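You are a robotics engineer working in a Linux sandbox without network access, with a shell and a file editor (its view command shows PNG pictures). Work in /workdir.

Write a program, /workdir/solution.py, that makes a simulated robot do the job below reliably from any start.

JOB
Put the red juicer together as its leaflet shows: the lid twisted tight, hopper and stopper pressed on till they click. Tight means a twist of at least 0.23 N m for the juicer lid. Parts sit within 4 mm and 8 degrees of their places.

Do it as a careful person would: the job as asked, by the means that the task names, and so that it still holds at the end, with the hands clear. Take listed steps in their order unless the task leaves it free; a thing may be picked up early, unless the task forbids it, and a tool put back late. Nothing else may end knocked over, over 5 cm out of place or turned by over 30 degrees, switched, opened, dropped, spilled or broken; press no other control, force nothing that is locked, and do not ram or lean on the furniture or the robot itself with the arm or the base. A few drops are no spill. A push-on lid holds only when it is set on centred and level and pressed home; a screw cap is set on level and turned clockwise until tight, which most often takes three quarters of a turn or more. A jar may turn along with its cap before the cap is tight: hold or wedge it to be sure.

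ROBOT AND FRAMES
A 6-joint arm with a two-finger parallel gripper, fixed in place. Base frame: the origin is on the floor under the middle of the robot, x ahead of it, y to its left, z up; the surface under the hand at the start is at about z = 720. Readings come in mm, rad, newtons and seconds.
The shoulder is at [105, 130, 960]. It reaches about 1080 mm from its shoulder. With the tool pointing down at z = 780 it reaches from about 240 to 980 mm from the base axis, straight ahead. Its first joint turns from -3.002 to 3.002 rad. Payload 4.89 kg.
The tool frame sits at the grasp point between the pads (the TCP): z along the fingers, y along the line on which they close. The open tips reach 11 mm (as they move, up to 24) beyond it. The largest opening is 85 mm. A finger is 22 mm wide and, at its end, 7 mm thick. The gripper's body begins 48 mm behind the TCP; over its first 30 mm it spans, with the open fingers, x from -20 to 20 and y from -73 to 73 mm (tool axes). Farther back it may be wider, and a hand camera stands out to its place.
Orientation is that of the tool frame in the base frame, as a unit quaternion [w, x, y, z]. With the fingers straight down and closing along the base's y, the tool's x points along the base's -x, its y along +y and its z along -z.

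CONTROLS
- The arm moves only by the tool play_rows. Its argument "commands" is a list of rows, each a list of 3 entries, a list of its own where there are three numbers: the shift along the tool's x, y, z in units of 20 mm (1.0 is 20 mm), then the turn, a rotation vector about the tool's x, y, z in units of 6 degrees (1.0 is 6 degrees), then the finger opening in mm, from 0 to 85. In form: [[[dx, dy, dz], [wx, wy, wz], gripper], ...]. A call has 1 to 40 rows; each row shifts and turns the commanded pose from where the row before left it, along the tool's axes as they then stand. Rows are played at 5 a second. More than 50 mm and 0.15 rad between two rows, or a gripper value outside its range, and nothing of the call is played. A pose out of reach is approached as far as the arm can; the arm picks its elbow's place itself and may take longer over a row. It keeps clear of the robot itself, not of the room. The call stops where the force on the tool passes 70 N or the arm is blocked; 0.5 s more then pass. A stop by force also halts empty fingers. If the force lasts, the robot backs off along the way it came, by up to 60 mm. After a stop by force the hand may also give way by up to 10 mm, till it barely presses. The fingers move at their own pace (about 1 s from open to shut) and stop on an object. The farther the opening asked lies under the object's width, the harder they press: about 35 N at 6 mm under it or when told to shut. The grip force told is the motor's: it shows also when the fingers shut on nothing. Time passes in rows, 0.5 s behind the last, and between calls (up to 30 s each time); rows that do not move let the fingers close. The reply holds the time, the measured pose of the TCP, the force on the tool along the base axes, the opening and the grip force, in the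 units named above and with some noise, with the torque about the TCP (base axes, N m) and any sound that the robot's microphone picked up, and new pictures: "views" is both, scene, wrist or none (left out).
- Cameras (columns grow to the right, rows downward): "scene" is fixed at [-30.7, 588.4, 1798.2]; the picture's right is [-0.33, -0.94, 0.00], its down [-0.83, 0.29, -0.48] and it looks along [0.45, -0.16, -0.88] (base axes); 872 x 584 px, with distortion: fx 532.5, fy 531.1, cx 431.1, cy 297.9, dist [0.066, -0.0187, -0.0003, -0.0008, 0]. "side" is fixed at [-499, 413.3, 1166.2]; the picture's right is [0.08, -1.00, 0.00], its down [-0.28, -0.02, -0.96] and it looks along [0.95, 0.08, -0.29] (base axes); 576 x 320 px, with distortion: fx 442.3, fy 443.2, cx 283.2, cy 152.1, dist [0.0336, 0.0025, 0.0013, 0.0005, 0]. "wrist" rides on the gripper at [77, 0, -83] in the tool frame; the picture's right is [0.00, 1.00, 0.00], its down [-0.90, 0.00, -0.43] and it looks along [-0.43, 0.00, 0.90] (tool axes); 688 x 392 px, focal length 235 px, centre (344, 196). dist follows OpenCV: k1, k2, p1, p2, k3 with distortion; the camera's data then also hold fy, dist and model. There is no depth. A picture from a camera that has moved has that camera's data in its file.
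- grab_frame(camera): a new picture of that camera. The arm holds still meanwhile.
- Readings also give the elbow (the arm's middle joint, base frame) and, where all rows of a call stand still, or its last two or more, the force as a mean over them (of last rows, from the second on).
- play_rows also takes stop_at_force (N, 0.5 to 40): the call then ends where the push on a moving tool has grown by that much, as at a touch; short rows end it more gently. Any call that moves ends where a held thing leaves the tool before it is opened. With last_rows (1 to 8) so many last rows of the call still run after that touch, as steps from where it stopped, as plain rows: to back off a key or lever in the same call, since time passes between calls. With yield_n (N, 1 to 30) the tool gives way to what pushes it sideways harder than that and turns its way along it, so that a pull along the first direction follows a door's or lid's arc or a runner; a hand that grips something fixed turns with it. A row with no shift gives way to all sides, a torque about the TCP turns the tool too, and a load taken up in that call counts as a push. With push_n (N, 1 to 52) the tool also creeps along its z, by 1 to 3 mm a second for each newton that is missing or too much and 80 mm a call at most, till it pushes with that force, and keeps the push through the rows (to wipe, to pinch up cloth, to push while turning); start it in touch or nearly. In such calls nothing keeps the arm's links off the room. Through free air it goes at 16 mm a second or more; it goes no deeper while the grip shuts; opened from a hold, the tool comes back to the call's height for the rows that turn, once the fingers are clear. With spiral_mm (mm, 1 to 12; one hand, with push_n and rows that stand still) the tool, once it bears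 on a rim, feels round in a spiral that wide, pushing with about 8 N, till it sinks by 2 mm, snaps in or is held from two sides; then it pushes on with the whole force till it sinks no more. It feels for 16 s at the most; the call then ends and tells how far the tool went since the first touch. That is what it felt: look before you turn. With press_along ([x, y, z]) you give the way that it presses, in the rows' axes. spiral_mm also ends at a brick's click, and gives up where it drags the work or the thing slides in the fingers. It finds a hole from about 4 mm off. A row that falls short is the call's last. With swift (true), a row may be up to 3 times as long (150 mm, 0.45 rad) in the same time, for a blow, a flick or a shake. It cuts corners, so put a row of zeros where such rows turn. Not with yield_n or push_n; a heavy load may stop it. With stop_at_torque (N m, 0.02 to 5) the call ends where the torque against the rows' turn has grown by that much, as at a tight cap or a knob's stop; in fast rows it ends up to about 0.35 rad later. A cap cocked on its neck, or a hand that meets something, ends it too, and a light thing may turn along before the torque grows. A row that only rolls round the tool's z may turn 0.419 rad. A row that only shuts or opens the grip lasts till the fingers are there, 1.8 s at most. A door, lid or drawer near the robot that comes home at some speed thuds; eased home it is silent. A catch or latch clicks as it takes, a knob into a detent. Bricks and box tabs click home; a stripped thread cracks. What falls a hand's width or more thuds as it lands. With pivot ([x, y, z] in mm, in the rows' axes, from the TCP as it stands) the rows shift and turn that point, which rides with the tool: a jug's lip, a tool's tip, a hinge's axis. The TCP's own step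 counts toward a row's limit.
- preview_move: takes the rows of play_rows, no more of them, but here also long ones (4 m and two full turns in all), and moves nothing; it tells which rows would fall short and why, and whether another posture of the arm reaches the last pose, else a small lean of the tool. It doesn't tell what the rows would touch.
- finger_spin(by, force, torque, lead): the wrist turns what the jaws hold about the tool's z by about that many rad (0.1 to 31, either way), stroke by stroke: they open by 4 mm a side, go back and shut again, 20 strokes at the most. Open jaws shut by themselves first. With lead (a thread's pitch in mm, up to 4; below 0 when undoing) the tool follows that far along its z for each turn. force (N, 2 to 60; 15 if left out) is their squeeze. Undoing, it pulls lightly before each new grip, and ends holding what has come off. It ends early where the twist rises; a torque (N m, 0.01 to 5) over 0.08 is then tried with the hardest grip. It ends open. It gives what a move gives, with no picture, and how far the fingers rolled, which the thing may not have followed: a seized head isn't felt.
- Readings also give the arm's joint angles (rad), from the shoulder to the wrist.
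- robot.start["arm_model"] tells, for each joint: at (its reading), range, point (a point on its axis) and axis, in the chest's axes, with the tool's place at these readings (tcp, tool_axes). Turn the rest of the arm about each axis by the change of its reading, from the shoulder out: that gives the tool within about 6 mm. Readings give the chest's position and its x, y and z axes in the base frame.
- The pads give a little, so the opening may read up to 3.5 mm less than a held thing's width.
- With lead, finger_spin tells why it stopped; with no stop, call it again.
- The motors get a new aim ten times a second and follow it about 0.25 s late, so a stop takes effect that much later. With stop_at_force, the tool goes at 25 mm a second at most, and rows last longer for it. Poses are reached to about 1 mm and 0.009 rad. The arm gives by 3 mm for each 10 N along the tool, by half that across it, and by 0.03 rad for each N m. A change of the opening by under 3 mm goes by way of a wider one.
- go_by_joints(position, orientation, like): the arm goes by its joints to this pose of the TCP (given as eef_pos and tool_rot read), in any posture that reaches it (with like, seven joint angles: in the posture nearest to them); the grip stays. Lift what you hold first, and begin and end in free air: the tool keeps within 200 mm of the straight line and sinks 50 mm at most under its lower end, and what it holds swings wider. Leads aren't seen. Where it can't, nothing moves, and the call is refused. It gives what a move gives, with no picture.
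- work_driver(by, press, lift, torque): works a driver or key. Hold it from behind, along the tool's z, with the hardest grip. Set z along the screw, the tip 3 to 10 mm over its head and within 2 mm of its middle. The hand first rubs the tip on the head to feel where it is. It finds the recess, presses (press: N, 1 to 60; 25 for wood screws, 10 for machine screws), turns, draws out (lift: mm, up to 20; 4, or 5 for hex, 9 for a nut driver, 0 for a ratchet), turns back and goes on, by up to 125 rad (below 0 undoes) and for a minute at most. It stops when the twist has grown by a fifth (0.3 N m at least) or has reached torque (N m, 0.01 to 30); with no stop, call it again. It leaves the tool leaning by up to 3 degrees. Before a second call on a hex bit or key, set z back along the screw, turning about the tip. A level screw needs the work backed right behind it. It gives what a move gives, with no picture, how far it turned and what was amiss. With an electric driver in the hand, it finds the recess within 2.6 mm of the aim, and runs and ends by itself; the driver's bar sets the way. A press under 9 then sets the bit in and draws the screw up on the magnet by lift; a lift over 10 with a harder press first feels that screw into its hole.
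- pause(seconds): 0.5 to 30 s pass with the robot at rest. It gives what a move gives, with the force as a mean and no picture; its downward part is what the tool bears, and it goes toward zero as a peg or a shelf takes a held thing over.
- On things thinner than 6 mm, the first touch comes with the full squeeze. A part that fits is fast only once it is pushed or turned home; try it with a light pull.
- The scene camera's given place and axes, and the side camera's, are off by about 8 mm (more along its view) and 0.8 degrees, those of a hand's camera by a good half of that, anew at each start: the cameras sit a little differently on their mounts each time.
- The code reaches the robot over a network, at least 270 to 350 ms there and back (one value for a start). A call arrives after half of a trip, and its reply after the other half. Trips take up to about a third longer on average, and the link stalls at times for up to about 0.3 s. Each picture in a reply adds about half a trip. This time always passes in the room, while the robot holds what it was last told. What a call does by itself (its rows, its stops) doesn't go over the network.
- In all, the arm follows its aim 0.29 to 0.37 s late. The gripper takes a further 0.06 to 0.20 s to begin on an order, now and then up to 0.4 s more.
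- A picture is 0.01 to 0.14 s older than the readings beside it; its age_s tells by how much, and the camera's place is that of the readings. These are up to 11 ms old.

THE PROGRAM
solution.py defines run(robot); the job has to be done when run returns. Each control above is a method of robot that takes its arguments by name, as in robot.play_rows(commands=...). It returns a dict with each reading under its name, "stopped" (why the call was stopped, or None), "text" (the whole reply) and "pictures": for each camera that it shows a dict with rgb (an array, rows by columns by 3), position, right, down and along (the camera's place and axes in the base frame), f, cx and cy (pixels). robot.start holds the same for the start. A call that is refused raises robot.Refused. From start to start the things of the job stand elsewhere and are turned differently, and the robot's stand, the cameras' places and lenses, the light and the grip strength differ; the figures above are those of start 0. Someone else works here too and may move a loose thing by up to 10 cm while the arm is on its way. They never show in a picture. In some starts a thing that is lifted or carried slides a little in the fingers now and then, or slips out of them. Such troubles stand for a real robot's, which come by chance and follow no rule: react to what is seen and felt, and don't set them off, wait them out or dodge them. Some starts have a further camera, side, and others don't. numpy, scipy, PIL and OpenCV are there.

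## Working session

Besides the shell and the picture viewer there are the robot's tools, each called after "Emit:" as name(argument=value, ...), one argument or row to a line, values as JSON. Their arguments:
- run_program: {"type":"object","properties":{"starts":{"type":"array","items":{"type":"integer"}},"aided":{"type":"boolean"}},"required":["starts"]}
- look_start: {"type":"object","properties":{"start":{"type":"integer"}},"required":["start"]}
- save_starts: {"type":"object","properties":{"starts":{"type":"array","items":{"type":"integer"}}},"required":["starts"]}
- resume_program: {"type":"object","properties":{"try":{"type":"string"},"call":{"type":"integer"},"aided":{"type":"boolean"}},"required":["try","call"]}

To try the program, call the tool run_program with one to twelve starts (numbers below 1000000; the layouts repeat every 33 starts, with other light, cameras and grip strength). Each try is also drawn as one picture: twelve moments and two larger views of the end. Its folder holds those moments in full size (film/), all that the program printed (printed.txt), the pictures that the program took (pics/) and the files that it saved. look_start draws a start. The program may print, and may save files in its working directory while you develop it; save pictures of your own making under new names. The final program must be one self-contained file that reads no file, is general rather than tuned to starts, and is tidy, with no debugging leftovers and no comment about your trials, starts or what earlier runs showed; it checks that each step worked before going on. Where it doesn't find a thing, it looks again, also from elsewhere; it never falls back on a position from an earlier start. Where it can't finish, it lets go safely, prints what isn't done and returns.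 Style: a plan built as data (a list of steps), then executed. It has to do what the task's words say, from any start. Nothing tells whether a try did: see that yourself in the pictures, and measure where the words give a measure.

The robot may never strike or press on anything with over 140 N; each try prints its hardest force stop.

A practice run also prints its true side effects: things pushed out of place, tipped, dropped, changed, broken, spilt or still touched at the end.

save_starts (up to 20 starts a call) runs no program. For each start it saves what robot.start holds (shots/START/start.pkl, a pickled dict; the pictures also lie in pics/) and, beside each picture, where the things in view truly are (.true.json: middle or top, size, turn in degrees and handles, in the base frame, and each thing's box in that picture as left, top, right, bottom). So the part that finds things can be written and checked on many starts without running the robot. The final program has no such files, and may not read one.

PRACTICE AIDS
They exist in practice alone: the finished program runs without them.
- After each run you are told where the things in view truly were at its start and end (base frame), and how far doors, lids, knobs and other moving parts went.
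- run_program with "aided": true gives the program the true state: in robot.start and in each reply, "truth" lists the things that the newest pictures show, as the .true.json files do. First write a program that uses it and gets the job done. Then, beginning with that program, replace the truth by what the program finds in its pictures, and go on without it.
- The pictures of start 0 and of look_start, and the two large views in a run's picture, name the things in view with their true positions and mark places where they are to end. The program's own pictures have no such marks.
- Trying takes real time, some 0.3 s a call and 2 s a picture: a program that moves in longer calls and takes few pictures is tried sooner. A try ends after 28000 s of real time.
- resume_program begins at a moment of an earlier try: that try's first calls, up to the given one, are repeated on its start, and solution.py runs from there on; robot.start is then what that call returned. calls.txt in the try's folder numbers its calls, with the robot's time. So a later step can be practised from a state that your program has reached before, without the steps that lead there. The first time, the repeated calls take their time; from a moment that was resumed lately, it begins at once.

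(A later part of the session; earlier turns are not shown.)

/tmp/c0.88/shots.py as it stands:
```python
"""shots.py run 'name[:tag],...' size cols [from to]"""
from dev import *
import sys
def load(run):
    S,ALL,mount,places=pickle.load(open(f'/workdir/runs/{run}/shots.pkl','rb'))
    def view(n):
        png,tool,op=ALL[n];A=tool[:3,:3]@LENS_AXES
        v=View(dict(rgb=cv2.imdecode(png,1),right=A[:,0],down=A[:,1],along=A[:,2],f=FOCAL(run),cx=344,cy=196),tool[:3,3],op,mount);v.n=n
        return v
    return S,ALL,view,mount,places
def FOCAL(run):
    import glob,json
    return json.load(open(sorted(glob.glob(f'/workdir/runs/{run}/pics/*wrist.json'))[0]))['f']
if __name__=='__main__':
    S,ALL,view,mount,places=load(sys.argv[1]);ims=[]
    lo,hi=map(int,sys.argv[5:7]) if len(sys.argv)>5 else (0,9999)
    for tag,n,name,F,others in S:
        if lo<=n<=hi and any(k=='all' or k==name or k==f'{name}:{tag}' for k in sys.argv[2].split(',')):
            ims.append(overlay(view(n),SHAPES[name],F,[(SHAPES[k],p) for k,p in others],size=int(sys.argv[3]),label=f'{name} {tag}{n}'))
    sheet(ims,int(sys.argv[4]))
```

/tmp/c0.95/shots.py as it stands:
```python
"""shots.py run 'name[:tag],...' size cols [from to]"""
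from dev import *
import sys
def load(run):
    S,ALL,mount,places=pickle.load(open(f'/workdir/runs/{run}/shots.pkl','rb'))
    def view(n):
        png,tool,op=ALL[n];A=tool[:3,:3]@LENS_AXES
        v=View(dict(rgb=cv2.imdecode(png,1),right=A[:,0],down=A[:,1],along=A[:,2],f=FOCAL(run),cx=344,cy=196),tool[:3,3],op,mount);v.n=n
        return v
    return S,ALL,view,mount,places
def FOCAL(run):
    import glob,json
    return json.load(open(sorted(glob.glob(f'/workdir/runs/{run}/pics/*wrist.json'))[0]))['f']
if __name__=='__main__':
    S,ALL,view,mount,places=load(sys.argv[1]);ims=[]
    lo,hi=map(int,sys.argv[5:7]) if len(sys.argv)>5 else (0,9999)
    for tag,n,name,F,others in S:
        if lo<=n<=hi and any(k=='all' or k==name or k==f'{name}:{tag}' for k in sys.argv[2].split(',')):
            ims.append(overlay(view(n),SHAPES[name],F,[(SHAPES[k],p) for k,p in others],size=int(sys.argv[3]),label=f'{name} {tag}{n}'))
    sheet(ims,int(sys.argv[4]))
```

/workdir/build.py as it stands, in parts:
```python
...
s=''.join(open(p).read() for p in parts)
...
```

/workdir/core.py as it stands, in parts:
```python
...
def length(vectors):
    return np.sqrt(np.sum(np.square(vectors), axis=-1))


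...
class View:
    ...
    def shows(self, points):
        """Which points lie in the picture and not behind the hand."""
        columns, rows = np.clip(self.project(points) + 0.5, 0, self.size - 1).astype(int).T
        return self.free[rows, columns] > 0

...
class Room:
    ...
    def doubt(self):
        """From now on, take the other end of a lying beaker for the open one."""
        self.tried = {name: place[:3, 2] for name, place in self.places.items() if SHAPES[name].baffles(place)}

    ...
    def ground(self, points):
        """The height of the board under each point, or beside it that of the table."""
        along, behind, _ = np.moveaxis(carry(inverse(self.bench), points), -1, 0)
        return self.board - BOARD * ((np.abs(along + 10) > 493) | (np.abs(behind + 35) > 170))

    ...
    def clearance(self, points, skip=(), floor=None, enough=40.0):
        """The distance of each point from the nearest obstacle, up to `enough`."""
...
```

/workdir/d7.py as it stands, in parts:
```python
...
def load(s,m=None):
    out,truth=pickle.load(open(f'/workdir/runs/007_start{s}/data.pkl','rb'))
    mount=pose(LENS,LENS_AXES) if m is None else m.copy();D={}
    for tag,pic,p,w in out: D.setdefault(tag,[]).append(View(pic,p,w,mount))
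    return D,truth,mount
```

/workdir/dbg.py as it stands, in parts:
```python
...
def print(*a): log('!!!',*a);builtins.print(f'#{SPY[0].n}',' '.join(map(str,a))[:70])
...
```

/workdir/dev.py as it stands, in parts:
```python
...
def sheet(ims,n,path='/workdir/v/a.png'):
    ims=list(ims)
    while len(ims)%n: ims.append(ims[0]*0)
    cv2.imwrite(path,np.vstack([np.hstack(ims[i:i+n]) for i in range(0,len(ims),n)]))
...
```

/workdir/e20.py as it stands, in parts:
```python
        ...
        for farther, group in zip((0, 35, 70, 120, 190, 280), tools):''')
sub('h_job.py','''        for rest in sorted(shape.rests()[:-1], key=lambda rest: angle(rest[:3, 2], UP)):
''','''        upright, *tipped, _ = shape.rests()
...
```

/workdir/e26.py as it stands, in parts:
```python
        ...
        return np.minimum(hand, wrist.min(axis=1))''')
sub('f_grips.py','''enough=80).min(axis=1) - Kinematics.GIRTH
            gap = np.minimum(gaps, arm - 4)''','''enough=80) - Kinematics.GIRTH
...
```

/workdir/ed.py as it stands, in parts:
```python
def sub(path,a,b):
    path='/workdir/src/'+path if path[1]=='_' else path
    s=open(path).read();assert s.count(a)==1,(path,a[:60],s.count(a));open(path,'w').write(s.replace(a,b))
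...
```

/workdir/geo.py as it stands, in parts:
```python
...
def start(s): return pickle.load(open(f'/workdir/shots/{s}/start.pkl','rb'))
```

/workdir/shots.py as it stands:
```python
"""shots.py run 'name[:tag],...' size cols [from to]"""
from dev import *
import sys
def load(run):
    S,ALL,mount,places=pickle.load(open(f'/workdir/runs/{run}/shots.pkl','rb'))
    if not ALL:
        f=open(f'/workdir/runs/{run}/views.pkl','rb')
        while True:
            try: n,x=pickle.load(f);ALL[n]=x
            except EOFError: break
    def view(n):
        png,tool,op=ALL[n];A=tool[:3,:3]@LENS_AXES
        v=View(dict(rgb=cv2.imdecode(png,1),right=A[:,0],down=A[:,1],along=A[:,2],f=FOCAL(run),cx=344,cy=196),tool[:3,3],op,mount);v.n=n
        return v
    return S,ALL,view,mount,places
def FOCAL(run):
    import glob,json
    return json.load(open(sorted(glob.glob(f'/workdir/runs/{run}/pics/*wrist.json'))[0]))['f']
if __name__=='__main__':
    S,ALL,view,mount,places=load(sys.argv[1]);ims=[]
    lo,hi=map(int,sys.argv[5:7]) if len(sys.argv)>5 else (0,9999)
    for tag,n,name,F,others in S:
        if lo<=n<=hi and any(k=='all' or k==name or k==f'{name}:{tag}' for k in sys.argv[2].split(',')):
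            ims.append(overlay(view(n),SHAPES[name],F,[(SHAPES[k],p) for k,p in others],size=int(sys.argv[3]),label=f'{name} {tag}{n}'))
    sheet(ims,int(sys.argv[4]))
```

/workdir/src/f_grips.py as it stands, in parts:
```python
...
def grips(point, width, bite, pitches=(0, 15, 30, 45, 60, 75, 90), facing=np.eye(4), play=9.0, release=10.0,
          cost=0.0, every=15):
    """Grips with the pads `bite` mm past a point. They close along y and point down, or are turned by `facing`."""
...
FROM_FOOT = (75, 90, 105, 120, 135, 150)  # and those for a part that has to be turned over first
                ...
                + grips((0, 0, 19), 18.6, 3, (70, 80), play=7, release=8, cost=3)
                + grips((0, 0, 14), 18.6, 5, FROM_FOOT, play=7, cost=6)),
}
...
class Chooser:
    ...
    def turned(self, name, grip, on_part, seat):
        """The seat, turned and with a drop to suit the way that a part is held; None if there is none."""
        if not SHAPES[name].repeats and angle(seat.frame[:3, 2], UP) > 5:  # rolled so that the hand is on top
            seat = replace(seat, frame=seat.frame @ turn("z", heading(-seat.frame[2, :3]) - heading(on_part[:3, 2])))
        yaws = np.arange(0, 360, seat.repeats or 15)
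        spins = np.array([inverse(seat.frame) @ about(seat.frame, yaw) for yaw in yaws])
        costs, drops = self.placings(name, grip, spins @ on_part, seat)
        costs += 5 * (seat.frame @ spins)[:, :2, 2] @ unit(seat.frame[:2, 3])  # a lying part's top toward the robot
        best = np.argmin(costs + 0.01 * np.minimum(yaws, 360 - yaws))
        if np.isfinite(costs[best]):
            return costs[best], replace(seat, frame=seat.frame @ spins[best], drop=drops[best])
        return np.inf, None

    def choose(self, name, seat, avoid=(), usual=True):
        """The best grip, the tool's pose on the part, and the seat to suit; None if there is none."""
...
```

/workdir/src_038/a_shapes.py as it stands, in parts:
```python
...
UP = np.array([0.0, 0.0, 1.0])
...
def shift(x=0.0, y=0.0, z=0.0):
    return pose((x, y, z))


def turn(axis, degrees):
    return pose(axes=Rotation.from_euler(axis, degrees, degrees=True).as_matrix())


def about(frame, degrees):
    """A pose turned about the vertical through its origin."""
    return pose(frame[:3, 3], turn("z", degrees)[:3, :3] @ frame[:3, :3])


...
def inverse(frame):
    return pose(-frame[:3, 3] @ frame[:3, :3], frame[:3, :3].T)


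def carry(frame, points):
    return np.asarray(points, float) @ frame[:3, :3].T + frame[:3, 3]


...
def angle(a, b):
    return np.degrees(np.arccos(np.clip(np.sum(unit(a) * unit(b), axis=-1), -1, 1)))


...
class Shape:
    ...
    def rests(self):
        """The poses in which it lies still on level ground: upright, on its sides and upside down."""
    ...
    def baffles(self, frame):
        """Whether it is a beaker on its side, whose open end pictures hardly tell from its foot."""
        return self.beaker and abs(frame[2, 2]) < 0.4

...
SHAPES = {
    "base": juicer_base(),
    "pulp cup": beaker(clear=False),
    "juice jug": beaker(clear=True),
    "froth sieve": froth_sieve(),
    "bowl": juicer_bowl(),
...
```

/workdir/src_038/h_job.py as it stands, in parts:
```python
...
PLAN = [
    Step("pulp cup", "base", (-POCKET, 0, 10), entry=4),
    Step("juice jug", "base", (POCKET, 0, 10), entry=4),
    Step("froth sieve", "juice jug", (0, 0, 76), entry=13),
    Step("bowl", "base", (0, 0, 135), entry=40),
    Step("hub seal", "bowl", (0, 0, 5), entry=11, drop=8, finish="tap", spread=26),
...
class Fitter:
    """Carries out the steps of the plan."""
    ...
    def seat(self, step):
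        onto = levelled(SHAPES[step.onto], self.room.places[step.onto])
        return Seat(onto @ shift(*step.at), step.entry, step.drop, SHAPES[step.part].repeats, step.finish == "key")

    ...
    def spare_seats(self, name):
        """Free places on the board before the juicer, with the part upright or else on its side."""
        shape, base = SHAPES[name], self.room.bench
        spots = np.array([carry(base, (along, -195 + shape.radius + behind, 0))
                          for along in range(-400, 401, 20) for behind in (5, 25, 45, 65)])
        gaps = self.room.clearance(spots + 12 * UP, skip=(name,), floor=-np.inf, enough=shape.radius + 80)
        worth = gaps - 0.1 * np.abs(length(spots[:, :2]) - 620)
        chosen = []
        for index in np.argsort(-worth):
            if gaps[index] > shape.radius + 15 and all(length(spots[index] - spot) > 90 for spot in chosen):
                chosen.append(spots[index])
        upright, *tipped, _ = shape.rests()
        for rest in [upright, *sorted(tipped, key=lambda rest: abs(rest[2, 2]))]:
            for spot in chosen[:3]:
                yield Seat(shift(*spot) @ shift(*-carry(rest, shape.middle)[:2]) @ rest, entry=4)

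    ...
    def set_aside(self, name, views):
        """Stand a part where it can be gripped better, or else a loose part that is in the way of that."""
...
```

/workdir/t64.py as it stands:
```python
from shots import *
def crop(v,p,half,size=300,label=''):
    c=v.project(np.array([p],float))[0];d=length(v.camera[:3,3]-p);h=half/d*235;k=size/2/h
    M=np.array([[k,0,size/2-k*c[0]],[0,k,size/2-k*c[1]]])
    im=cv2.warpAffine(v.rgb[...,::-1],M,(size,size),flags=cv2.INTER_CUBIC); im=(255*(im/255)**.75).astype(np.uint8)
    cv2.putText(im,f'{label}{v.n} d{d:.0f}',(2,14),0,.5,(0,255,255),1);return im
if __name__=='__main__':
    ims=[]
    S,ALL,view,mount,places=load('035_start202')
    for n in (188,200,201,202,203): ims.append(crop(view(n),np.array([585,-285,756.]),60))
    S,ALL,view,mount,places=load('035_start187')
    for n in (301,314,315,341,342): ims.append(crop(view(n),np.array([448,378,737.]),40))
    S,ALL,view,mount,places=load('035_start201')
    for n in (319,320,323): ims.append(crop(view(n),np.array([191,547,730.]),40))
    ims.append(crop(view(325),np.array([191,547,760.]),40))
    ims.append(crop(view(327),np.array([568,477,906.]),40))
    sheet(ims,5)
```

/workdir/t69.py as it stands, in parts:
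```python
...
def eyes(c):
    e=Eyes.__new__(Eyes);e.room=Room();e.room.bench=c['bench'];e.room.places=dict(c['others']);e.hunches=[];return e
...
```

Emit:
run_program(
  starts=[207,211,212,213,214,215,217,218,219,220,221,222],
)

```text
start 207: the program ran to its end; ended at 866 s after 240 calls; force stops 0; side effects: none; picture: runs/038_start207/film.png
truly, at the start (base frame, mm): juice jug middle [610.0, 396.0, 772.0], turned 79.0 degrees; pulp cup middle [754.0, 262.0, 772.0], turned -137.0 degrees; froth sieve middle [301.0, 526.0, 739.0], turned -133.0 degrees; juicer bowl middle [261.0, 872.0, 762.0], turned -47.0 degrees; hub seal middle [382.0, 437.0, 733.0], turned -128.0 degrees; wiper frame middle [48.0, 796.0, 754.0], turned -160.0 degrees; strainer cone middle [765.0, 505.0, 762.0], turned -139.0 degrees; juicer auger middle [596.0, 670.0, 758.0], turned -56.0 degrees; food pusher middle [274.0, 711.0, 772.0], turned 147.0 degrees; juicer lid middle [157.0, 673.0, 770.0], turned 135.0 degrees; feed hopper middle [674.0, 596.0, 746.0], turned -48.0 degrees; drip stopper middle [375.0, 503.0, 739.0], turned 114.0 degrees; juicer base middle [465.0, 578.0, 815.0], turned -45.0 degrees; packing ring middle [441.0, 412.0, 733.0], turned 135.0 degrees
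truly, at the end (base frame, mm): juice jug middle [547.0, 498.0, 782.0], turned -45.0 degrees; pulp cup middle [385.0, 660.0, 782.0], turned 135.0 degrees; froth sieve middle [548.0, 497.0, 825.0], turned 135.0 degrees; juicer bowl middle [466.0, 577.0, 897.0], turned -44.0 degrees; hub seal middle [465.0, 579.0, 873.0], turned -127.0 degrees; wiper frame middle [465.0, 578.0, 894.0], turned 170.0 degrees; strainer cone middle [464.0, 579.0, 905.0], turned -135.0 degrees; juicer auger middle [465.0, 578.0, 912.0], turned -53.0 degrees; food pusher middle [464.0, 579.0, 1003.0], turned 148.0 degrees; juicer lid middle [465.0, 578.0, 962.0], turned 49.0 degrees; feed hopper middle [465.0, 578.0, 1012.0], turned -94.0 degrees; drip stopper middle [534.0, 511.0, 886.0], turned 160.0 degrees
#178 the hopper has slipped out
#240 The juicer is put together.

start 211: the program ran to its end; ended at 779 s after 217 calls; force stops 0; side effects: none; picture: runs/038_start211/film.png
truly, at the start (base frame, mm): juice jug middle [725.0, 232.0, 772.0], turned -90.0 degrees; pulp cup middle [866.0, 114.0, 772.0], turned -134.0 degrees; froth sieve middle [714.0, 88.0, 739.0], turned 131.0 degrees; juicer bowl middle [400.0, 736.0, 762.0], turned -45.0 degrees; hub seal middle [398.0, 378.0, 733.0], turned -134.0 degrees; wiper frame middle [178.0, 771.0, 754.0], turned -130.0 degrees; strainer cone middle [808.0, 334.0, 765.0], turned -45.0 degrees; juicer auger middle [429.0, 310.0, 759.0], turned 53.0 degrees; food pusher middle [323.0, 664.0, 772.0], turned -14.0 degrees; juicer lid middle [233.0, 526.0, 770.0], turned 48.0 degrees; feed hopper middle [945.0, 253.0, 750.0], turned 145.0 degrees; drip stopper middle [305.0, 457.0, 739.0], turned -122.0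 degrees; juicer base middle [571.0, 472.0, 815.0], turned -45.0 degrees; oak board middle [540.0, 455.0, 724.0], turned -45.0 degrees; packing ring middle [547.0, 306.0, 733.0], turned 135.0 degrees
truly, at the end (base frame, mm): juice jug middle [652.0, 390.0, 782.0], turned 135.0 degrees; pulp cup middle [490.0, 552.0, 782.0], turned 135.0 degrees; froth sieve middle [652.0, 391.0, 825.0], turned 135.0 degrees; juicer bowl middle [573.0, 471.0, 897.0], turned -45.0 degrees; hub seal middle [572.0, 472.0, 873.0], turned -133.0 degrees; wiper frame middle [571.0, 473.0, 894.0], turned -131.0 degrees; strainer cone middle [573.0, 472.0, 905.0], turned -45.0 degrees; juicer auger middle [571.0, 472.0, 912.0], turned 64.0 degrees; food pusher middle [572.0, 472.0, 1003.0], turned -13.0 degrees; juicer lid middle [572.0, 472.0, 961.0], turned -42.0 degrees; feed hopper middle [572.0, 472.0, 1012.0], turned 146.0 degrees; drip stopper middle [639.0, 404.0, 886.0], turned -62.0 degrees
truly, parts that move: brown box back bottom flap turns from 90 (shut) to 0 (open) degrees: 0 at the start, 0 to 0 on the way, 0 at the end
#217 The juicer is put together.

start 212: the program ran to its end; ended at 765 s after 223 calls; force stops 0; side effects: none; picture: runs/038_start212/film.png
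truly, at the start (base frame, mm): juice jug middle [431.0, 422.0, 772.0], turned -101.0 degrees; pulp cup middle [878.0, 319.0, 772.0], turned 35.0 degrees; froth sieve middle [512.0, 177.0, 731.0], turned 146.0 degrees; juicer bowl middle [400.0, 736.0, 762.0], turned -45.0 degrees; hub seal middle [654.0, 630.0, 725.0], turned -70.0 degrees; wiper frame middle [186.0, 800.0, 754.0], turned -39.0 degrees; strainer cone middle [795.0, 460.0, 763.0], turned -137.0 degrees; juicer auger middle [174.0, 638.0, 762.0], turned 89.0 degrees; food pusher middle [246.0, 435.0, 764.0], turned -115.0 degrees; juicer lid middle [310.0, 600.0, 770.0], turned -45.0 degrees; feed hopper middle [936.0, 216.0, 750.0], turned -57.0 degrees; drip stopper middle [702.0, 172.0, 739.0], turned 17.0 degrees
truly, at the end (base frame, mm): juice jug middle [652.0, 392.0, 782.0], turned 135.0 degrees; pulp cup middle [491.0, 553.0, 782.0], turned -45.0 degrees; froth sieve middle [653.0, 393.0, 825.0], turned 135.0 degrees; juicer bowl middle [573.0, 471.0, 897.0], turned -44.0 degrees; hub seal middle [571.0, 472.0, 873.0], turned -65.0 degrees; wiper frame middle [571.0, 473.0, 894.0], turned -43.0 degrees; strainer cone middle [572.0, 472.0, 905.0], turned -137.0 degrees; juicer auger middle [571.0, 472.0, 912.0], turned 89.0 degrees; food pusher middle [571.0, 471.0, 1003.0], turned -115.0 degrees; juicer lid middle [571.0, 472.0, 961.0], turned -134.0 degrees; feed hopper middle [571.0, 472.0, 1012.0], turned -57.0 degrees; drip stopper middle [640.0, 405.0, 886.0], turned 123.0 degrees
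truly, parts that move: brown box left bottom flap turns from 90 (shut) to 0 (open) degrees: 0 at the start, 0 to 0 on the way, 0 at the end; brown box back bottom flap turns from 90 (shut) to 0 (open) degrees: 0 at the start, 0 to 0 on the way, 0 at the end
#17 aside hub seal
#223 The juicer is put together.

start 213: the program ran to its end; ended at 848 s after 231 calls; force stops 0; side effects: none; picture: runs/038_start213/film.png
truly, at the start (base frame, mm): juice jug middle [862.0, 488.0, 769.0], turned 65.0 degrees; pulp cup middle [859.0, 108.0, 772.0], turned -82.0 degrees; froth sieve middle [731.0, 144.0, 739.0], turned 18.0 degrees; juicer bowl middle [470.0, 736.0, 762.0], turned -45.0 degrees; hub seal middle [503.0, 211.0, 725.0], turned -180.0 degrees; wiper frame middle [260.0, 782.0, 754.0], turned -49.0 degrees; strainer cone middle [829.0, 281.0, 765.0], turned 16.0 degrees; juicer auger middle [409.0, 430.0, 762.0], turned 117.0 degrees; food pusher middle [713.0, 573.0, 772.0], turned 121.0 degrees; juicer lid middle [361.0, 624.0, 770.0], turned -48.0 degrees; feed hopper middle [1045.0, 252.0, 750.0], turned 53.0 degrees; drip stopper middle [590.0, 339.0, 739.0], turned 116.0 degrees
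truly, at the end (base frame, mm): juice jug middle [723.0, 391.0, 782.0], turned 135.0 degrees; pulp cup middle [561.0, 554.0, 782.0], turned 135.0 degrees; froth sieve middle [723.0, 392.0, 825.0], turned 135.0 degrees; juicer bowl middle [644.0, 471.0, 897.0], turned -44.0 degrees; hub seal middle [641.0, 472.0, 873.0], turned -178.0 degrees; wiper frame middle [642.0, 471.0, 894.0], turned -46.0 degrees; strainer cone middle [642.0, 472.0, 905.0], turned 17.0 degrees; juicer auger middle [642.0, 472.0, 912.0], turned 87.0 degrees; food pusher middle [642.0, 472.0, 1003.0], turned 121.0 degrees; juicer lid middle [642.0, 472.0, 961.0], turned -137.0 degrees; feed hopper middle [642.0, 472.0, 1012.0], turned 51.0 degrees; drip stopper middle [711.0, 405.0, 886.0], turned 117.0 degrees
#17 aside pusher
#231 The juicer is put together.

start 214: the program ran to its end; ended at 776 s after 216 calls; force stops 0; side effects: none; picture: runs/038_start214/film.png
truly, at the start (base frame, mm): juice jug middle [742.0, 586.0, 770.0], turned 117.0 degrees; pulp cup middle [675.0, 221.0, 772.0], turned -72.0 degrees; froth sieve middle [731.0, 428.0, 739.0], turned 166.0 degrees; juicer bowl middle [364.0, 842.0, 762.0], turned -45.0 degrees; hub seal middle [237.0, 488.0, 725.0], turned 95.0 degrees; wiper frame middle [122.0, 878.0, 754.0], turned 31.0 degrees; strainer cone middle [943.0, 429.0, 757.0], turned -137.0 degrees; juicer auger middle [284.0, 418.0, 754.0], turned 94.0 degrees; food pusher middle [444.0, 434.0, 772.0], turned 102.0 degrees; juicer lid middle [175.0, 669.0, 770.0], turned 173.0 degrees; feed hopper middle [847.0, 320.0, 750.0], turned -123.0 degrees; drip stopper middle [405.0, 364.0, 731.0], turned -138.0 degrees
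truly, at the end (base frame, mm): juice jug middle [617.0, 496.0, 782.0], turned 136.0 degrees; pulp cup middle [455.0, 659.0, 782.0], turned 136.0 degrees; froth sieve middle [617.0, 496.0, 825.0], turned -45.0 degrees; juicer bowl middle [538.0, 577.0, 897.0], turned -45.0 degrees; hub seal middle [536.0, 578.0, 873.0], turned 95.0 degrees; wiper frame middle [536.0, 577.0, 894.0], turned 33.0 degrees; strainer cone middle [537.0, 577.0, 905.0], turned -133.0 degrees; juicer auger middle [536.0, 578.0, 912.0], turned 84.0 degrees; food pusher middle [536.0, 577.0, 1003.0], turned 117.0 degrees; juicer lid middle [536.0, 578.0, 961.0], turned 83.0 degrees; feed hopper middle [536.0, 578.0, 1012.0], turned -107.0 degrees; drip stopper middle [604.0, 510.0, 886.0], turned -78.0 degrees
#216 The juicer is put together.

start 215: the program ran to its end; ended at 751 s after 224 calls; force stops 0; side effects: none; picture: runs/038_start215/film.png
truly, at the start (base frame, mm): juice jug middle [723.0, 328.0, 772.0], turned 73.0 degrees; pulp cup middle [802.0, 119.0, 772.0], turned -172.0 degrees; froth sieve middle [553.0, 211.0, 739.0], turned -44.0 degrees; juicer bowl middle [364.0, 771.0, 762.0], turned -45.0 degrees; hub seal middle [307.0, 428.0, 729.0], turned -80.0 degrees; wiper frame middle [82.0, 773.0, 753.0], turned -170.0 degrees; strainer cone middle [737.0, 548.0, 761.0], turned 99.0 degrees; juicer auger middle [199.0, 469.0, 754.0], turned 87.0 degrees; food pusher middle [462.0, 378.0, 772.0], turned 58.0 degrees; juicer lid middle [274.0, 635.0, 770.0], turned -45.0 degrees; feed hopper middle [967.0, 292.0, 747.0], turned -91.0 degrees; drip stopper middle [829.0, 433.0, 731.0], turned 163.0 degrees; juicer base middle [536.0, 508.0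, 815.0], turned -45.0 degrees; packing ring middle [511.0, 342.0, 733.0], turned 135.0 degrees; oak board middle [504.0, 490.0, 724.0], turned -45.0 degrees
truly, at the end (base frame, mm): juice jug middle [617.0, 425.0, 782.0], turned -45.0 degrees; pulp cup middle [455.0, 589.0, 782.0], turned 135.0 degrees; froth sieve middle [617.0, 425.0, 825.0], turned -45.0 degrees; juicer bowl middle [537.0, 506.0, 897.0], turned -45.0 degrees; wiper frame middle [537.0, 508.0, 894.0], turned -171.0 degrees; strainer cone middle [535.0, 508.0, 905.0], turned 100.0 degrees; juicer auger middle [536.0, 507.0, 912.0], turned 77.0 degrees; food pusher middle [536.0, 507.0, 1003.0], turned 58.0 degrees; juicer lid middle [536.0, 507.0, 962.0], turned -134.0 degrees; feed hopper middle [536.0, 507.0, 1012.0], turned -91.0 degrees; drip stopper middle [604.0, 440.0, 886.0], turned -106.0 degrees
#224 The juicer is put together.

start 217: the program ran to its end; ended at 793 s after 223 calls; force stops 0; side effects: none; picture: runs/038_start217/film.png
truly, at the start (base frame, mm): juice jug middle [649.0, 342.0, 772.0], turned -24.0 degrees; pulp cup middle [725.0, 263.0, 772.0], turned 53.0 degrees; froth sieve middle [532.0, 292.0, 739.0], turned -45.0 degrees; juicer bowl middle [306.0, 788.0, 762.0], turned 148.0 degrees; hub seal middle [694.0, 419.0, 733.0], turned -76.0 degrees; wiper frame middle [42.0, 780.0, 754.0], turned -162.0 degrees; strainer cone middle [598.0, 168.0, 765.0], turned 137.0 degrees; juicer auger middle [370.0, 364.0, 759.0], turned -59.0 degrees; food pusher middle [629.0, 651.0, 764.0], turned 89.0 degrees; juicer lid middle [254.0, 479.0, 769.0], turned -4.0 degrees; feed hopper middle [892.0, 264.0, 750.0], turned -74.0 degrees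; drip stopper middle [416.0, 445.0, 739.0], turned 40.0 degrees; packing ring middle [476.0, 377.0, 733.0], turned 135.0 degrees
truly, at the end (base frame, mm): juice jug middle [581.0, 461.0, 782.0], turned -46.0 degrees; pulp cup middle [419.0, 623.0, 782.0], turned -45.0 degrees; froth sieve middle [582.0, 459.0, 825.0], turned -46.0 degrees; juicer bowl middle [501.0, 542.0, 897.0], turned -44.0 degrees; wiper frame middle [500.0, 543.0, 894.0], turned -172.0 degrees; strainer cone middle [500.0, 543.0, 905.0], turned 138.0 degrees; juicer auger middle [500.0, 543.0, 912.0], turned -50.0 degrees; food pusher middle [499.0, 543.0, 1003.0], turned 105.0 degrees; juicer lid middle [500.0, 544.0, 961.0], turned -93.0 degrees; feed hopper middle [500.0, 544.0, 1012.0], turned -59.0 degrees; drip stopper middle [569.0, 477.0, 886.0], turned 101.0 degrees
#223 The juicer is put together.

start 218: the program ran to its end; ended at 1062 s after 258 calls; force stops 0; side effects: none; picture: runs/038_start218/film.png
truly, at the start (base frame, mm): juice jug middle [878.0, 250.0, 772.0], turned 138.0 degrees; pulp cup middle [885.0, 511.0, 770.0], turned -85.0 degrees; froth sieve middle [750.0, 241.0, 739.0], turned -46.0 degrees; juicer bowl middle [506.0, 771.0, 762.0], turned -45.0 degrees; hub seal middle [616.0, 254.0, 725.0], turned -160.0 degrees; wiper frame middle [298.0, 721.0, 754.0], turned 55.0 degrees; strainer cone middle [938.0, 115.0, 765.0], turned -124.0 degrees; juicer auger middle [436.0, 467.0, 762.0], turned -135.0 degrees; food pusher middle [329.0, 476.0, 741.0], turned -36.0 degrees; juicer lid middle [416.0, 635.0, 770.0], turned -45.0 degrees; feed hopper middle [948.0, 387.0, 750.0], turned 32.0 degrees; drip stopper middle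 [728.0, 593.0, 739.0], turned 174.0 degrees; packing ring middle [653.0, 342.0, 733.0], turned 135.0 degrees
truly, at the end (base frame, mm): juice jug middle [758.0, 426.0, 782.0], turned 135.0 degrees; pulp cup middle [596.0, 588.0, 782.0], turned 136.0 degrees; froth sieve middle [759.0, 427.0, 825.0], turned -45.0 degrees; juicer bowl middle [679.0, 506.0, 897.0], turned -44.0 degrees; hub seal middle [678.0, 507.0, 873.0], turned -159.0 degrees; wiper frame middle [678.0, 506.0, 894.0], turned 57.0 degrees; strainer cone middle [677.0, 506.0, 905.0], turned -123.0 degrees; juicer auger middle [677.0, 508.0, 912.0], turned -155.0 degrees; food pusher middle [678.0, 506.0, 1003.0], turned 110.0 degrees; juicer lid middle [678.0, 507.0, 961.0], turned -133.0 degrees; feed hopper middle [678.0, 507.0, 1012.0], turned 34.0 degrees; drip stopper middle [509.0, 372.0, 732.0], turned -1.0 degrees
#19 aside stopper
#21 the stopper is no longer where it was
#26 aside stopper
#226 aside stopper
#226 the stopper can't be gripped where it lies
#231 aside stopper
#231 the stopper can't be gripped where it lies
#236 aside stopper
#236 the stopper can't be gripped where it lies
#241 aside stopper
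#241 the stopper can't be gripped where it lies
#246 aside stopper
#246 the stopper can't be gripped where it lies
#251 aside stopper
#251 the stopper can't be gripped where it lies
#256 aside stopper
#256 the stopper can't be gripped where it lies
#257 Giving up: the stopper can't be gripped where it lies.
#258 Not done: stopper

start 219: the program ran to its end; ended at 750 s after 210 calls; force stops 0; side effects: none; picture: runs/038_start219/film.png
truly, at the start (base frame, mm): juice jug middle [498.0, 108.0, 764.0], turned 164.0 degrees; pulp cup middle [691.0, 74.0, 772.0], turned 73.0 degrees; froth sieve middle [391.0, 217.0, 731.0], turned -49.0 degrees; juicer bowl middle [329.0, 736.0, 762.0], turned -45.0 degrees; hub seal middle [622.0, 520.0, 733.0], turned 26.0 degrees; wiper frame middle [81.0, 787.0, 752.0], turned -174.0 degrees; strainer cone middle [722.0, 464.0, 763.0], turned 129.0 degrees; juicer auger middle [270.0, 400.0, 760.0], turned -121.0 degrees; food pusher middle [578.0, 217.0, 772.0], turned -134.0 degrees; juicer lid middle [212.0, 530.0, 770.0], turned 144.0 degrees; feed hopper middle [873.0, 184.0, 750.0], turned 80.0 degrees; drip stopper middle [324.0, 615.0, 739.0], turned -137.0 degrees; packing ring middle [476.0, 306.0, 733.0], turned 135.0 degrees; juicer base middle [501.0, 472.0, 815.0], turned -45.0 degrees
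truly, at the end (base frame, mm): juice jug middle [582.0, 391.0, 782.0], turned 134.0 degrees; pulp cup middle [420.0, 553.0, 782.0], turned -45.0 degrees; froth sieve middle [583.0, 392.0, 825.0], turned -45.0 degrees; juicer bowl middle [502.0, 471.0, 897.0], turned -44.0 degrees; hub seal middle [501.0, 472.0, 873.0], turned 27.0 degrees; wiper frame middle [502.0, 472.0, 894.0], turned -174.0 degrees; strainer cone middle [501.0, 471.0, 905.0], turned 130.0 degrees; juicer auger middle [501.0, 472.0, 912.0], turned -114.0 degrees; food pusher middle [500.0, 471.0, 1003.0], turned -119.0 degrees; juicer lid middle [501.0, 472.0, 961.0], turned 55.0 degrees; feed hopper middle [501.0, 472.0, 1012.0], turned 95.0 degrees; drip stopper middle [570.0, 405.0, 886.0], turned -61.0 degrees
#210 The juicer is put together.

start 220: the program ran to its end; ended at 859 s after 246 calls; force stops 0; side effects: none; picture: runs/038_start220/film.png
truly, at the start (base frame, mm): juice jug middle [569.0, 173.0, 772.0], turned 154.0 degrees; pulp cup middle [759.0, 445.0, 769.0], turned 31.0 degrees; froth sieve middle [376.0, 236.0, 731.0], turned 179.0 degrees; juicer bowl middle [258.0, 807.0, 762.0], turned -45.0 degrees; hub seal middle [556.0, 656.0, 725.0], turned 52.0 degrees; wiper frame middle [20.0, 759.0, 754.0], turned 86.0 degrees; strainer cone middle [643.0, 545.0, 763.0], turned -32.0 degrees; juicer auger middle [163.0, 549.0, 762.0], turned 134.0 degrees; food pusher middle [94.0, 623.0, 772.0], turned -155.0 degrees; juicer lid middle [175.0, 694.0, 770.0], turned 134.0 degrees; feed hopper middle [835.0, 253.0, 748.0], turned 11.0 degrees; drip stopper middle [334.0, 373.0, 739.0], turned 56.0 degrees; packing ring middle [405.0, 377.0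, 733.0], turned 135.0 degrees; juicer base middle [430.0, 543.0, 815.0], turned -45.0 degrees
truly, at the end (base frame, mm): juice jug middle [512.0, 462.0, 782.0], turned 135.0 degrees; pulp cup middle [349.0, 625.0, 782.0], turned -46.0 degrees; froth sieve middle [513.0, 463.0, 825.0], turned 135.0 degrees; juicer bowl middle [431.0, 543.0, 897.0], turned -45.0 degrees; hub seal middle [429.0, 544.0, 873.0], turned 52.0 degrees; wiper frame middle [430.0, 545.0, 894.0], turned 55.0 degrees; strainer cone middle [430.0, 545.0, 905.0], turned -33.0 degrees; juicer auger middle [430.0, 543.0, 912.0], turned 135.0 degrees; food pusher middle [428.0, 544.0, 1003.0], turned -95.0 degrees; juicer lid middle [429.0, 544.0, 961.0], turned 49.0 degrees; feed hopper middle [429.0, 544.0, 1012.0], turned 28.0 degrees; drip stopper middle [497.0, 476.0, 886.0], turned 130.0 degrees
#17 aside hub seal
#72 the bowl is no longer where it was
#184 the hopper has slipped out
#246 The juicer is put together.

start 221: the program ran to its end; ended at 826 s after 229 calls; force stops 0; side effects: none; picture: runs/038_start221/film.png
truly, at the start (base frame, mm): juice jug middle [411.0, 387.0, 770.0], turned -180.0 degrees; pulp cup middle [660.0, 211.0, 772.0], turned -119.0 degrees; froth sieve middle [733.0, 313.0, 739.0], turned 171.0 degrees; juicer bowl middle [364.0, 842.0, 762.0], turned -45.0 degrees; hub seal middle [268.0, 499.0, 725.0], turned 117.0 degrees; wiper frame middle [104.0, 779.0, 754.0], turned 73.0 degrees; strainer cone middle [781.0, 457.0, 765.0], turned -53.0 degrees; juicer auger middle [335.0, 454.0, 758.0], turned 161.0 degrees; food pusher middle [722.0, 671.0, 741.0], turned 138.0 degrees; juicer lid middle [202.0, 628.0, 770.0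], turned -114.0 degrees; feed hopper middle [890.0, 233.0, 747.0], turned 25.0 degrees; drip stopper middle [653.0, 338.0, 739.0], turned 135.0 degrees; packing ring middle [511.0, 412.0, 733.0], turned 135.0 degrees; juicer base middle [536.0, 578.0, 815.0], turned -45.0 degrees; oak board middle [504.0, 561.0, 724.0], turned -45.0 degrees
truly, at the end (base frame, mm): juice jug middle [618.0, 497.0, 782.0], turned 135.0 degrees; pulp cup middle [455.0, 660.0, 782.0], turned 136.0 degrees; froth sieve middle [618.0, 497.0, 825.0], turned 135.0 degrees; juicer bowl middle [538.0, 577.0, 897.0], turned -45.0 degrees; hub seal middle [536.0, 578.0, 873.0], turned 117.0 degrees; wiper frame middle [537.0, 578.0, 894.0], turned 75.0 degrees; strainer cone middle [537.0, 579.0, 905.0], turned -52.0 degrees; juicer auger middle [536.0, 578.0, 912.0], turned 144.0 degrees; food pusher middle [537.0, 579.0, 1003.0], turned 143.0 degrees; juicer lid middle [536.0, 579.0, 962.0], turned 159.0 degrees; feed hopper middle [536.0, 579.0, 1012.0], turned 39.0 degrees; drip stopper middle [605.0, 511.0, 886.0], turned -134.0 degrees
#19 aside pusher
#229 The juicer is put together.

start 222: the program ran to its end; ended at 833 s after 236 calls; force stops 0; side effects: none; picture: runs/038_start222/film.png
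truly, at the start (base frame, mm): juice jug middle [710.0, 255.0, 772.0], turned -46.0 degrees; pulp cup middle [635.0, 136.0, 772.0], turned 59.0 degrees; froth sieve middle [600.0, 221.0, 739.0], turned -141.0 degrees; juicer bowl middle [364.0, 771.0, 762.0], turned -45.0 degrees; hub seal middle [665.0, 527.0, 733.0], turned -161.0 degrees; wiper frame middle [92.0, 797.0, 752.0], turned -120.0 degrees; strainer cone middle [870.0, 311.0, 765.0], turned -23.0 degrees; juicer auger middle [352.0, 318.0, 754.0], turned -31.0 degrees; food pusher middle [492.0, 195.0, 764.0], turned -126.0 degrees; juicer lid middle [223.0, 580.0, 770.0], turned -52.0 degrees; feed hopper middle [831.0, 127.0, 750.0], turned 116.0 degrees; drip stopper middle [292.0, 480.0, 739.0], turned 100.0 degrees; juicer base middle [536.0, 508.0, 815.0], turned -45.0 degrees
truly, at the end (base frame, mm): juice jug middle [616.0, 426.0, 782.0], turned -45.0 degrees; pulp cup middle [456.0, 589.0, 782.0], turned -44.0 degrees; froth sieve middle [617.0, 427.0, 825.0], turned 136.0 degrees; juicer bowl middle [537.0, 506.0, 897.0], turned -45.0 degrees; hub seal middle [536.0, 508.0, 873.0], turned -159.0 degrees; wiper frame middle [537.0, 508.0, 894.0], turned -116.0 degrees; strainer cone middle [536.0, 508.0, 905.0], turned -24.0 degrees; juicer auger middle [536.0, 508.0, 912.0], turned -35.0 degrees; food pusher middle [535.0, 508.0, 1003.0], turned -169.0 degrees; juicer lid middle [536.0, 507.0, 962.0], turned -140.0 degrees; feed hopper middle [536.0, 507.0, 1012.0], turned 146.0 degrees; drip stopper middle [604.0, 440.0, 886.0], turned 160.0 degrees
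#191 the pusher sits badly in the fingers
#236 The juicer is put together.
```

```bash
cd /workdir; grep -E 'stopper|^lower' runs/038_start218/log.txt | grep -v survey | cut -c1-120 | awk '!/^lower/ || n++<2' | head -40; awk '/#2[89] /,/#42 /' runs/038_start218/log.txt | cut -c1-150 | head -24; cat > t77.py <<'E'
from t64 import *
S,ALL,view,mount,places=load('038_start218');ims=[]
p=np.array([509,372,732.])
ns=[n for n in ALL if n>33 and length(ALL[n][1][:3,3]-p)<330 and view(n).shows(p[None])[0]];print(ns)
ns=[n for n in ns if n<227]
for n in [ns[int(i)] for i in np.linspace(0,len(ns)-1,10)]: ims.append(crop(view(n),p,75))
sheet(ims,5)
E
python3 t77.py
```

```text
measure stopper 728.1,592.5,727.6 y-45 t0.0 0.63
!!! aside stopper
pick stopper w18.6 pitch31 roll93
measure stopper 728.2,592.5,727.6 y-45 t0.0 0.42
!!! the stopper is no longer where it was
measure stopper 728.2,592.5,727.6 y-45 t0.0 0.03
search_round stopper [728. 592. 739.] 180 True 665.7,648.8,737.2 y34 t91.2
measure stopper 666.0,649.2,739.1 y24 t92.7 0.61
!!! aside stopper
pick stopper w18.6 pitch80 roll-87
measure stopper 666.0,649.3,739.0 y29 t91.9 0.59
lower 523.9,394.0,737.2 y-30 t90.0 drop 0.0
lowered [7.6,1.0,3.9]r[-0.0,-21.9,-0.2]
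===== stopper
measure stopper 522.9,390.0,729.6 y-119 t68.1 0.17
search_round stopper [518. 381. 734.] 180 True 508.9,371.6,714.0 y-0 t1.8
measure stopper 509.2,372.4,745.0 y0 t177.4 0.59
!!! aside stopper
!!! the stopper can't be gripped where it lies
===== stopper
measure stopper 509.9,371.7,744.9 y-0 t177.9 0.61
!!! aside stopper
!!! the stopper can't be gripped where it lies
===== stopper
measure stopper 510.1,371.8,744.9 y-0 t177.8 0.63
!!! aside stopper
!!! the stopper can't be gripped where it lies
===== stopper
measure stopper 510.3,372.0,745.1 y-0 t177.3 0.63
!!! aside stopper
!!! the stopper can't be gripped where it lies
===== stopper
measure stopper 510.3,372.1,745.2 y-0 t176.7 0.61
!!! aside stopper
!!! the stopper can't be gripped where it lies
===== stopper
measure stopper 510.5,372.1,745.2 y-0 t176.8 0.6
!!! aside stopper
!!! the stopper can't be gripped where it lies
===== stopper
  #28 play1 stop6 [646.6,665.3,767.7]F[0.2,-1.2,0.0] w32.7
  #29 play2P stop6 [648.1,664.6,760.2]F[-0.8,1.3,2.0]T[-0.03,0.11,-0.05] w32.7
  #30 play4  [648.2,664.6,758.5]F[0.2,-0.3,0.7] w18.5
  #31 play3P  [648.2,664.9,793.2]F[-1.2,0.1,0.1] w18.5
inhand [-0.3,-0.0,1.2]r[0.2,0.5,0.4] at 665.2,650.3,773.6 y24 t92.6 0.46
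  #32 play37P  [514.8,375.8,778.4]F[-0.1,0.4,0.4] w18.5
inhand [-0.2,-0.2,1.2]r[0.0,0.4,0.4] at 525.1,394.4,757.4 y-41 t89.9 0.43
lower 523.9,394.0,737.2 y-30 t90.0 drop 0.0
  #33 play2 stop6 [512.9,375.1,765.9]F[0.2,-1.5,0.2] w18.5
  #34 play2 stop6 [513.7,375.0,764.9]F[0.3,-0.6,0.0] w18.5
  #35 play2P stop5 [513.6,375.3,757.5]F[0.0,-0.2,1.0] w18.5 stopped in row 2: FORCE
inhand [6.7,0.7,5.0]r[-0.1,-21.4,0.4] at 522.9,390.0,729.6 y-119 t68.1 0.51
lowered [7.6,1.0,3.9]r[-0.0,-21.9,-0.2]
  #36 play3  [513.6,375.3,757.5]F[0.3,-0.5,-0.5] w26.7
  #37 play1 stop12 [509.8,368.7,801.8]F[0.3,0.0,0.0] w26.7
  #38 play19P  [857.4,495.0,861.8]F[0.5,0.2,0.0] w85.4
  #39 play31P  [867.9,492.6,864.2]F[0.0,0.4,-0.3] w85.4
measure pulp cup 881.4,506.4,726.8 y95 t7.6 0.68
pick pulp cup w2.5 pitch45 roll103
  #40 play33P  [868.8,472.9,854.7]F[-0.3,0.2,0.5] w20.4
measure pulp cup 881.2,505.7,726.8 y95 t8.1 0.68
  #41 play1 stop6 [864.6,497.9,825.2]F[0.3,0.9,0.2] w20.4
  #42 play2P stop6 [862.3,503.6,818.4]F[-0.3,-0.2,-0.2] w20.4
[35, 46, 52, 55, 56, 73, 74, 75, 107, 108, 110, 112, 151, 152, 153, 155, 157, 169, 170, 207, 209, 211, 213, 221, 222, 223, 224, 228, 229, 233, 234, 238, 239, 243, 244, 248, 249, 253, 254]
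```

View /workdir/v/a.png

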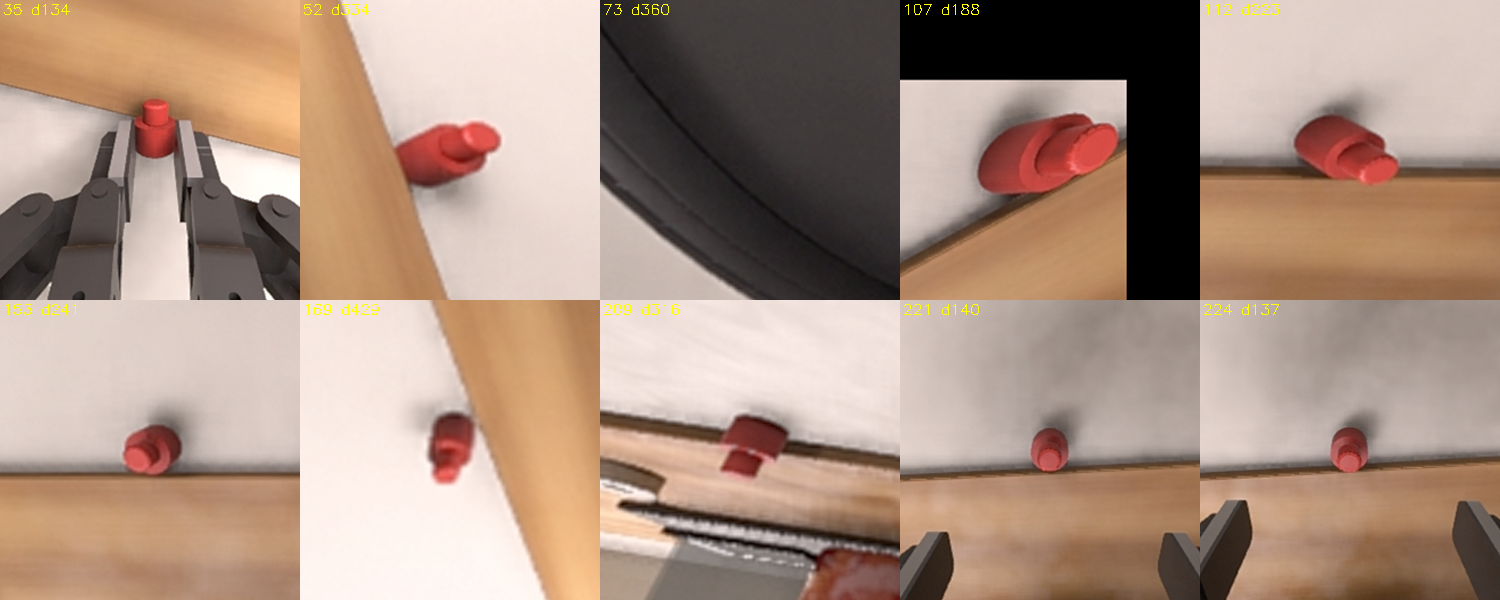

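```bash
cd /workdir; grep -n -A4 'def about' src/a_shapes.py; cat > e27.py <<'E'
from ed import sub,between
sub('f_grips.py','''        yaws = np.arange(0, 360, seat.repeats or 15)
        spins = np.array([inverse(seat.frame) @ about(seat.frame, yaw) for yaw in yaws])
''','''        yaws, middle = np.arange(0, 360, seat.repeats or 15), shift(*SHAPES[name].middle)
        spins = np.array([inverse(seat.frame) @ about(seat.frame @ middle, yaw) @ inverse(middle) for yaw in yaws])
''')
sub('f_grips.py','''                + grips((0, 0, 14), 18.6, 5, FROM_FOOT, play=7, cost=6)),''','''                + grips((0, 0, 14), 18.6, 5, (75, 90, 105), play=7, cost=6)
                + grips((0, 0, 10.5), 18.6, 2, (120, 135, 150), play=7, cost=6)),''')
sub('h_job.py','''(along, -195 + shape.radius + behind, 0))''','''(along, -195 + max(shape.radius, 35) + behind, 0))''')
sub('h_job.py','''@ rest, entry=4)''','''@ rest, entry=6)''')
E
PYTHONPATH=. python3 e27.py; python3 build.py; cat > t78.py <<'E'
from dev import *
import glob,sys,time
from multiprocessing import Pool
st=pickle.load(open(sorted(glob.glob('shots/*/start.pkl'))[0],'rb'))
class R: start=st
LAY=[]
for p in sorted(glob.glob('runs/038*/shots.pkl')):
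    S=pickle.load(open(p,'rb'))[0];s=S[0];d=dict(s[4]);d[s[2]]=s[3]
    if len(d)==len(SHAPES): LAY.append(d)
def setup(name,k,seed,front):
    rng=np.random.default_rng(seed);f=Fitter(R);r=f.room;r.places=dict(LAY[rng.integers(len(LAY))]);b=r.places['base'];r.bench=b if b[:3,1]@b[:3,3]>0 else about(b,180)
    for step in PLAN:
        if step.part==name: break
        r.places[step.part]=f.seat(step).frame;f.left.pop(0)
    sh=SHAPES[name];rest=sh.rests()[k]
    while True:
        spot=carry(r.bench,(rng.uniform(-300,300),rng.uniform(-300,-40) if front else rng.uniform(-40,230),0))
        F=shift(*spot[:2],r.ground(spot[None])[0])@turn('z',rng.uniform(0,360))@shift(*-carry(rest,sh.middle)[:2])@rest
        sk=carry(F,sh.skin)
        if r.clearance(sk,skip=(name,),floor=-np.inf).min()>1 and np.ptp(r.ground(sk))==0: break
    r.places[name]=F
    return f,step
def trial(a):
    f,step=setup(*a);name=a[0];r=f.room
    def move(n,choice,v,seat): r.places[n]=choice[2].frame
    f.move=move;f.eyes.locate=lambda n:None
    for n in range(5):
        if f.chooser.choose(name,f.seat(step)): return str(n)
        try: f.set_aside(name,None)
        except Trouble:
            if SHAPES[name].baffles(r.places[name]) and not r.tried: r.doubt();continue
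            return 'X' if n==0 else 'x'
    return 'L'
if __name__=='__main__':
  N=int(sys.argv[2])
  with Pool(2) as P:
    for name in ([s.part for s in PLAN[1:]] if sys.argv[1]=='all' else sys.argv[1].split(',')):
        for k,rest in enumerate(SHAPES[name].rests()):
            t=time.time()
            print(f'{name:12} t{angle(rest[:3,2],UP):<4.0f}',*[''.join(P.map(trial,[(name,k,s,fr) for s in range(N)],1)) for fr in (1,0)],f'{time.time()-t:.0f}s',flush=True)
E
OMP_NUM_THREADS=1 timeout 570 python3 t78.py all 8
```

```text
45:def about(frame, degrees):
46-    """A pose turned about the vertical through its origin."""
47-    return pose(frame[:3, 3], turn("z", degrees)[:3, :3] @ frame[:3, :3])
48-
49-
juice jug    t0    00000000 00000000 1s
juice jug    t90   00000000 00002001 39s
juice jug    t90   001000x0 0010x021 207s
juice jug    t180  11111111 11X1XX11 69s
froth sieve  t0    00000000 00000000 2s
froth sieve  t74   00100000 00000000 5s
froth sieve  t74   00100000 0010X000 44s
froth sieve  t180  1111111X 11X1XX22 110s
bowl         t0    00000000 00000000 2s
bowl         t90   00100000 10101010 8s
```

```bash
cd /workdir; OMP_NUM_THREADS=1 timeout 575 python3 t78.py 'stopper,pusher,hopper,lid,auger,strainer,wiper frame,hub seal' 6
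```

```text
stopper      t0    000000 000000 11s
stopper      t66   000000 001000 10s
stopper      t90   001000 002011 13s
stopper      t180  111111 11X111 27s
pusher       t0    000000 000000 1s
pusher       t85   001000 000000 4s
pusher       t180  111111 111111 18s
hopper       t0    000000 000000 1s
hopper       t61   000000 000000 1s
hopper       t180  111111 111111 23s
lid          t0    000000 000000 1s
lid          t129  001110 101010 9s
lid          t90   000000 000010 2s
lid          t180  111111 111111 16s
auger        t0    000000 000000 1s
auger        t128  101011 111011 9s
auger        t90   001000 000010 4s
auger        t180  111111 111111 11s
strainer     t0    000000 000000 20s
strainer     t71   000000 0000X0 28s
strainer     t180  111111 111111 35s
wiper frame  t0    000000 000000 31s
wiper frame  t90   000000 0000X0 23s
wiper frame  t180  XXXXXX XXXXXX 71s
hub seal     t0    000000 100000 5s
hub seal     t90   21XL22 1221XL 16s
hub seal     t180  XXXXXX XXXXXX 15s
```

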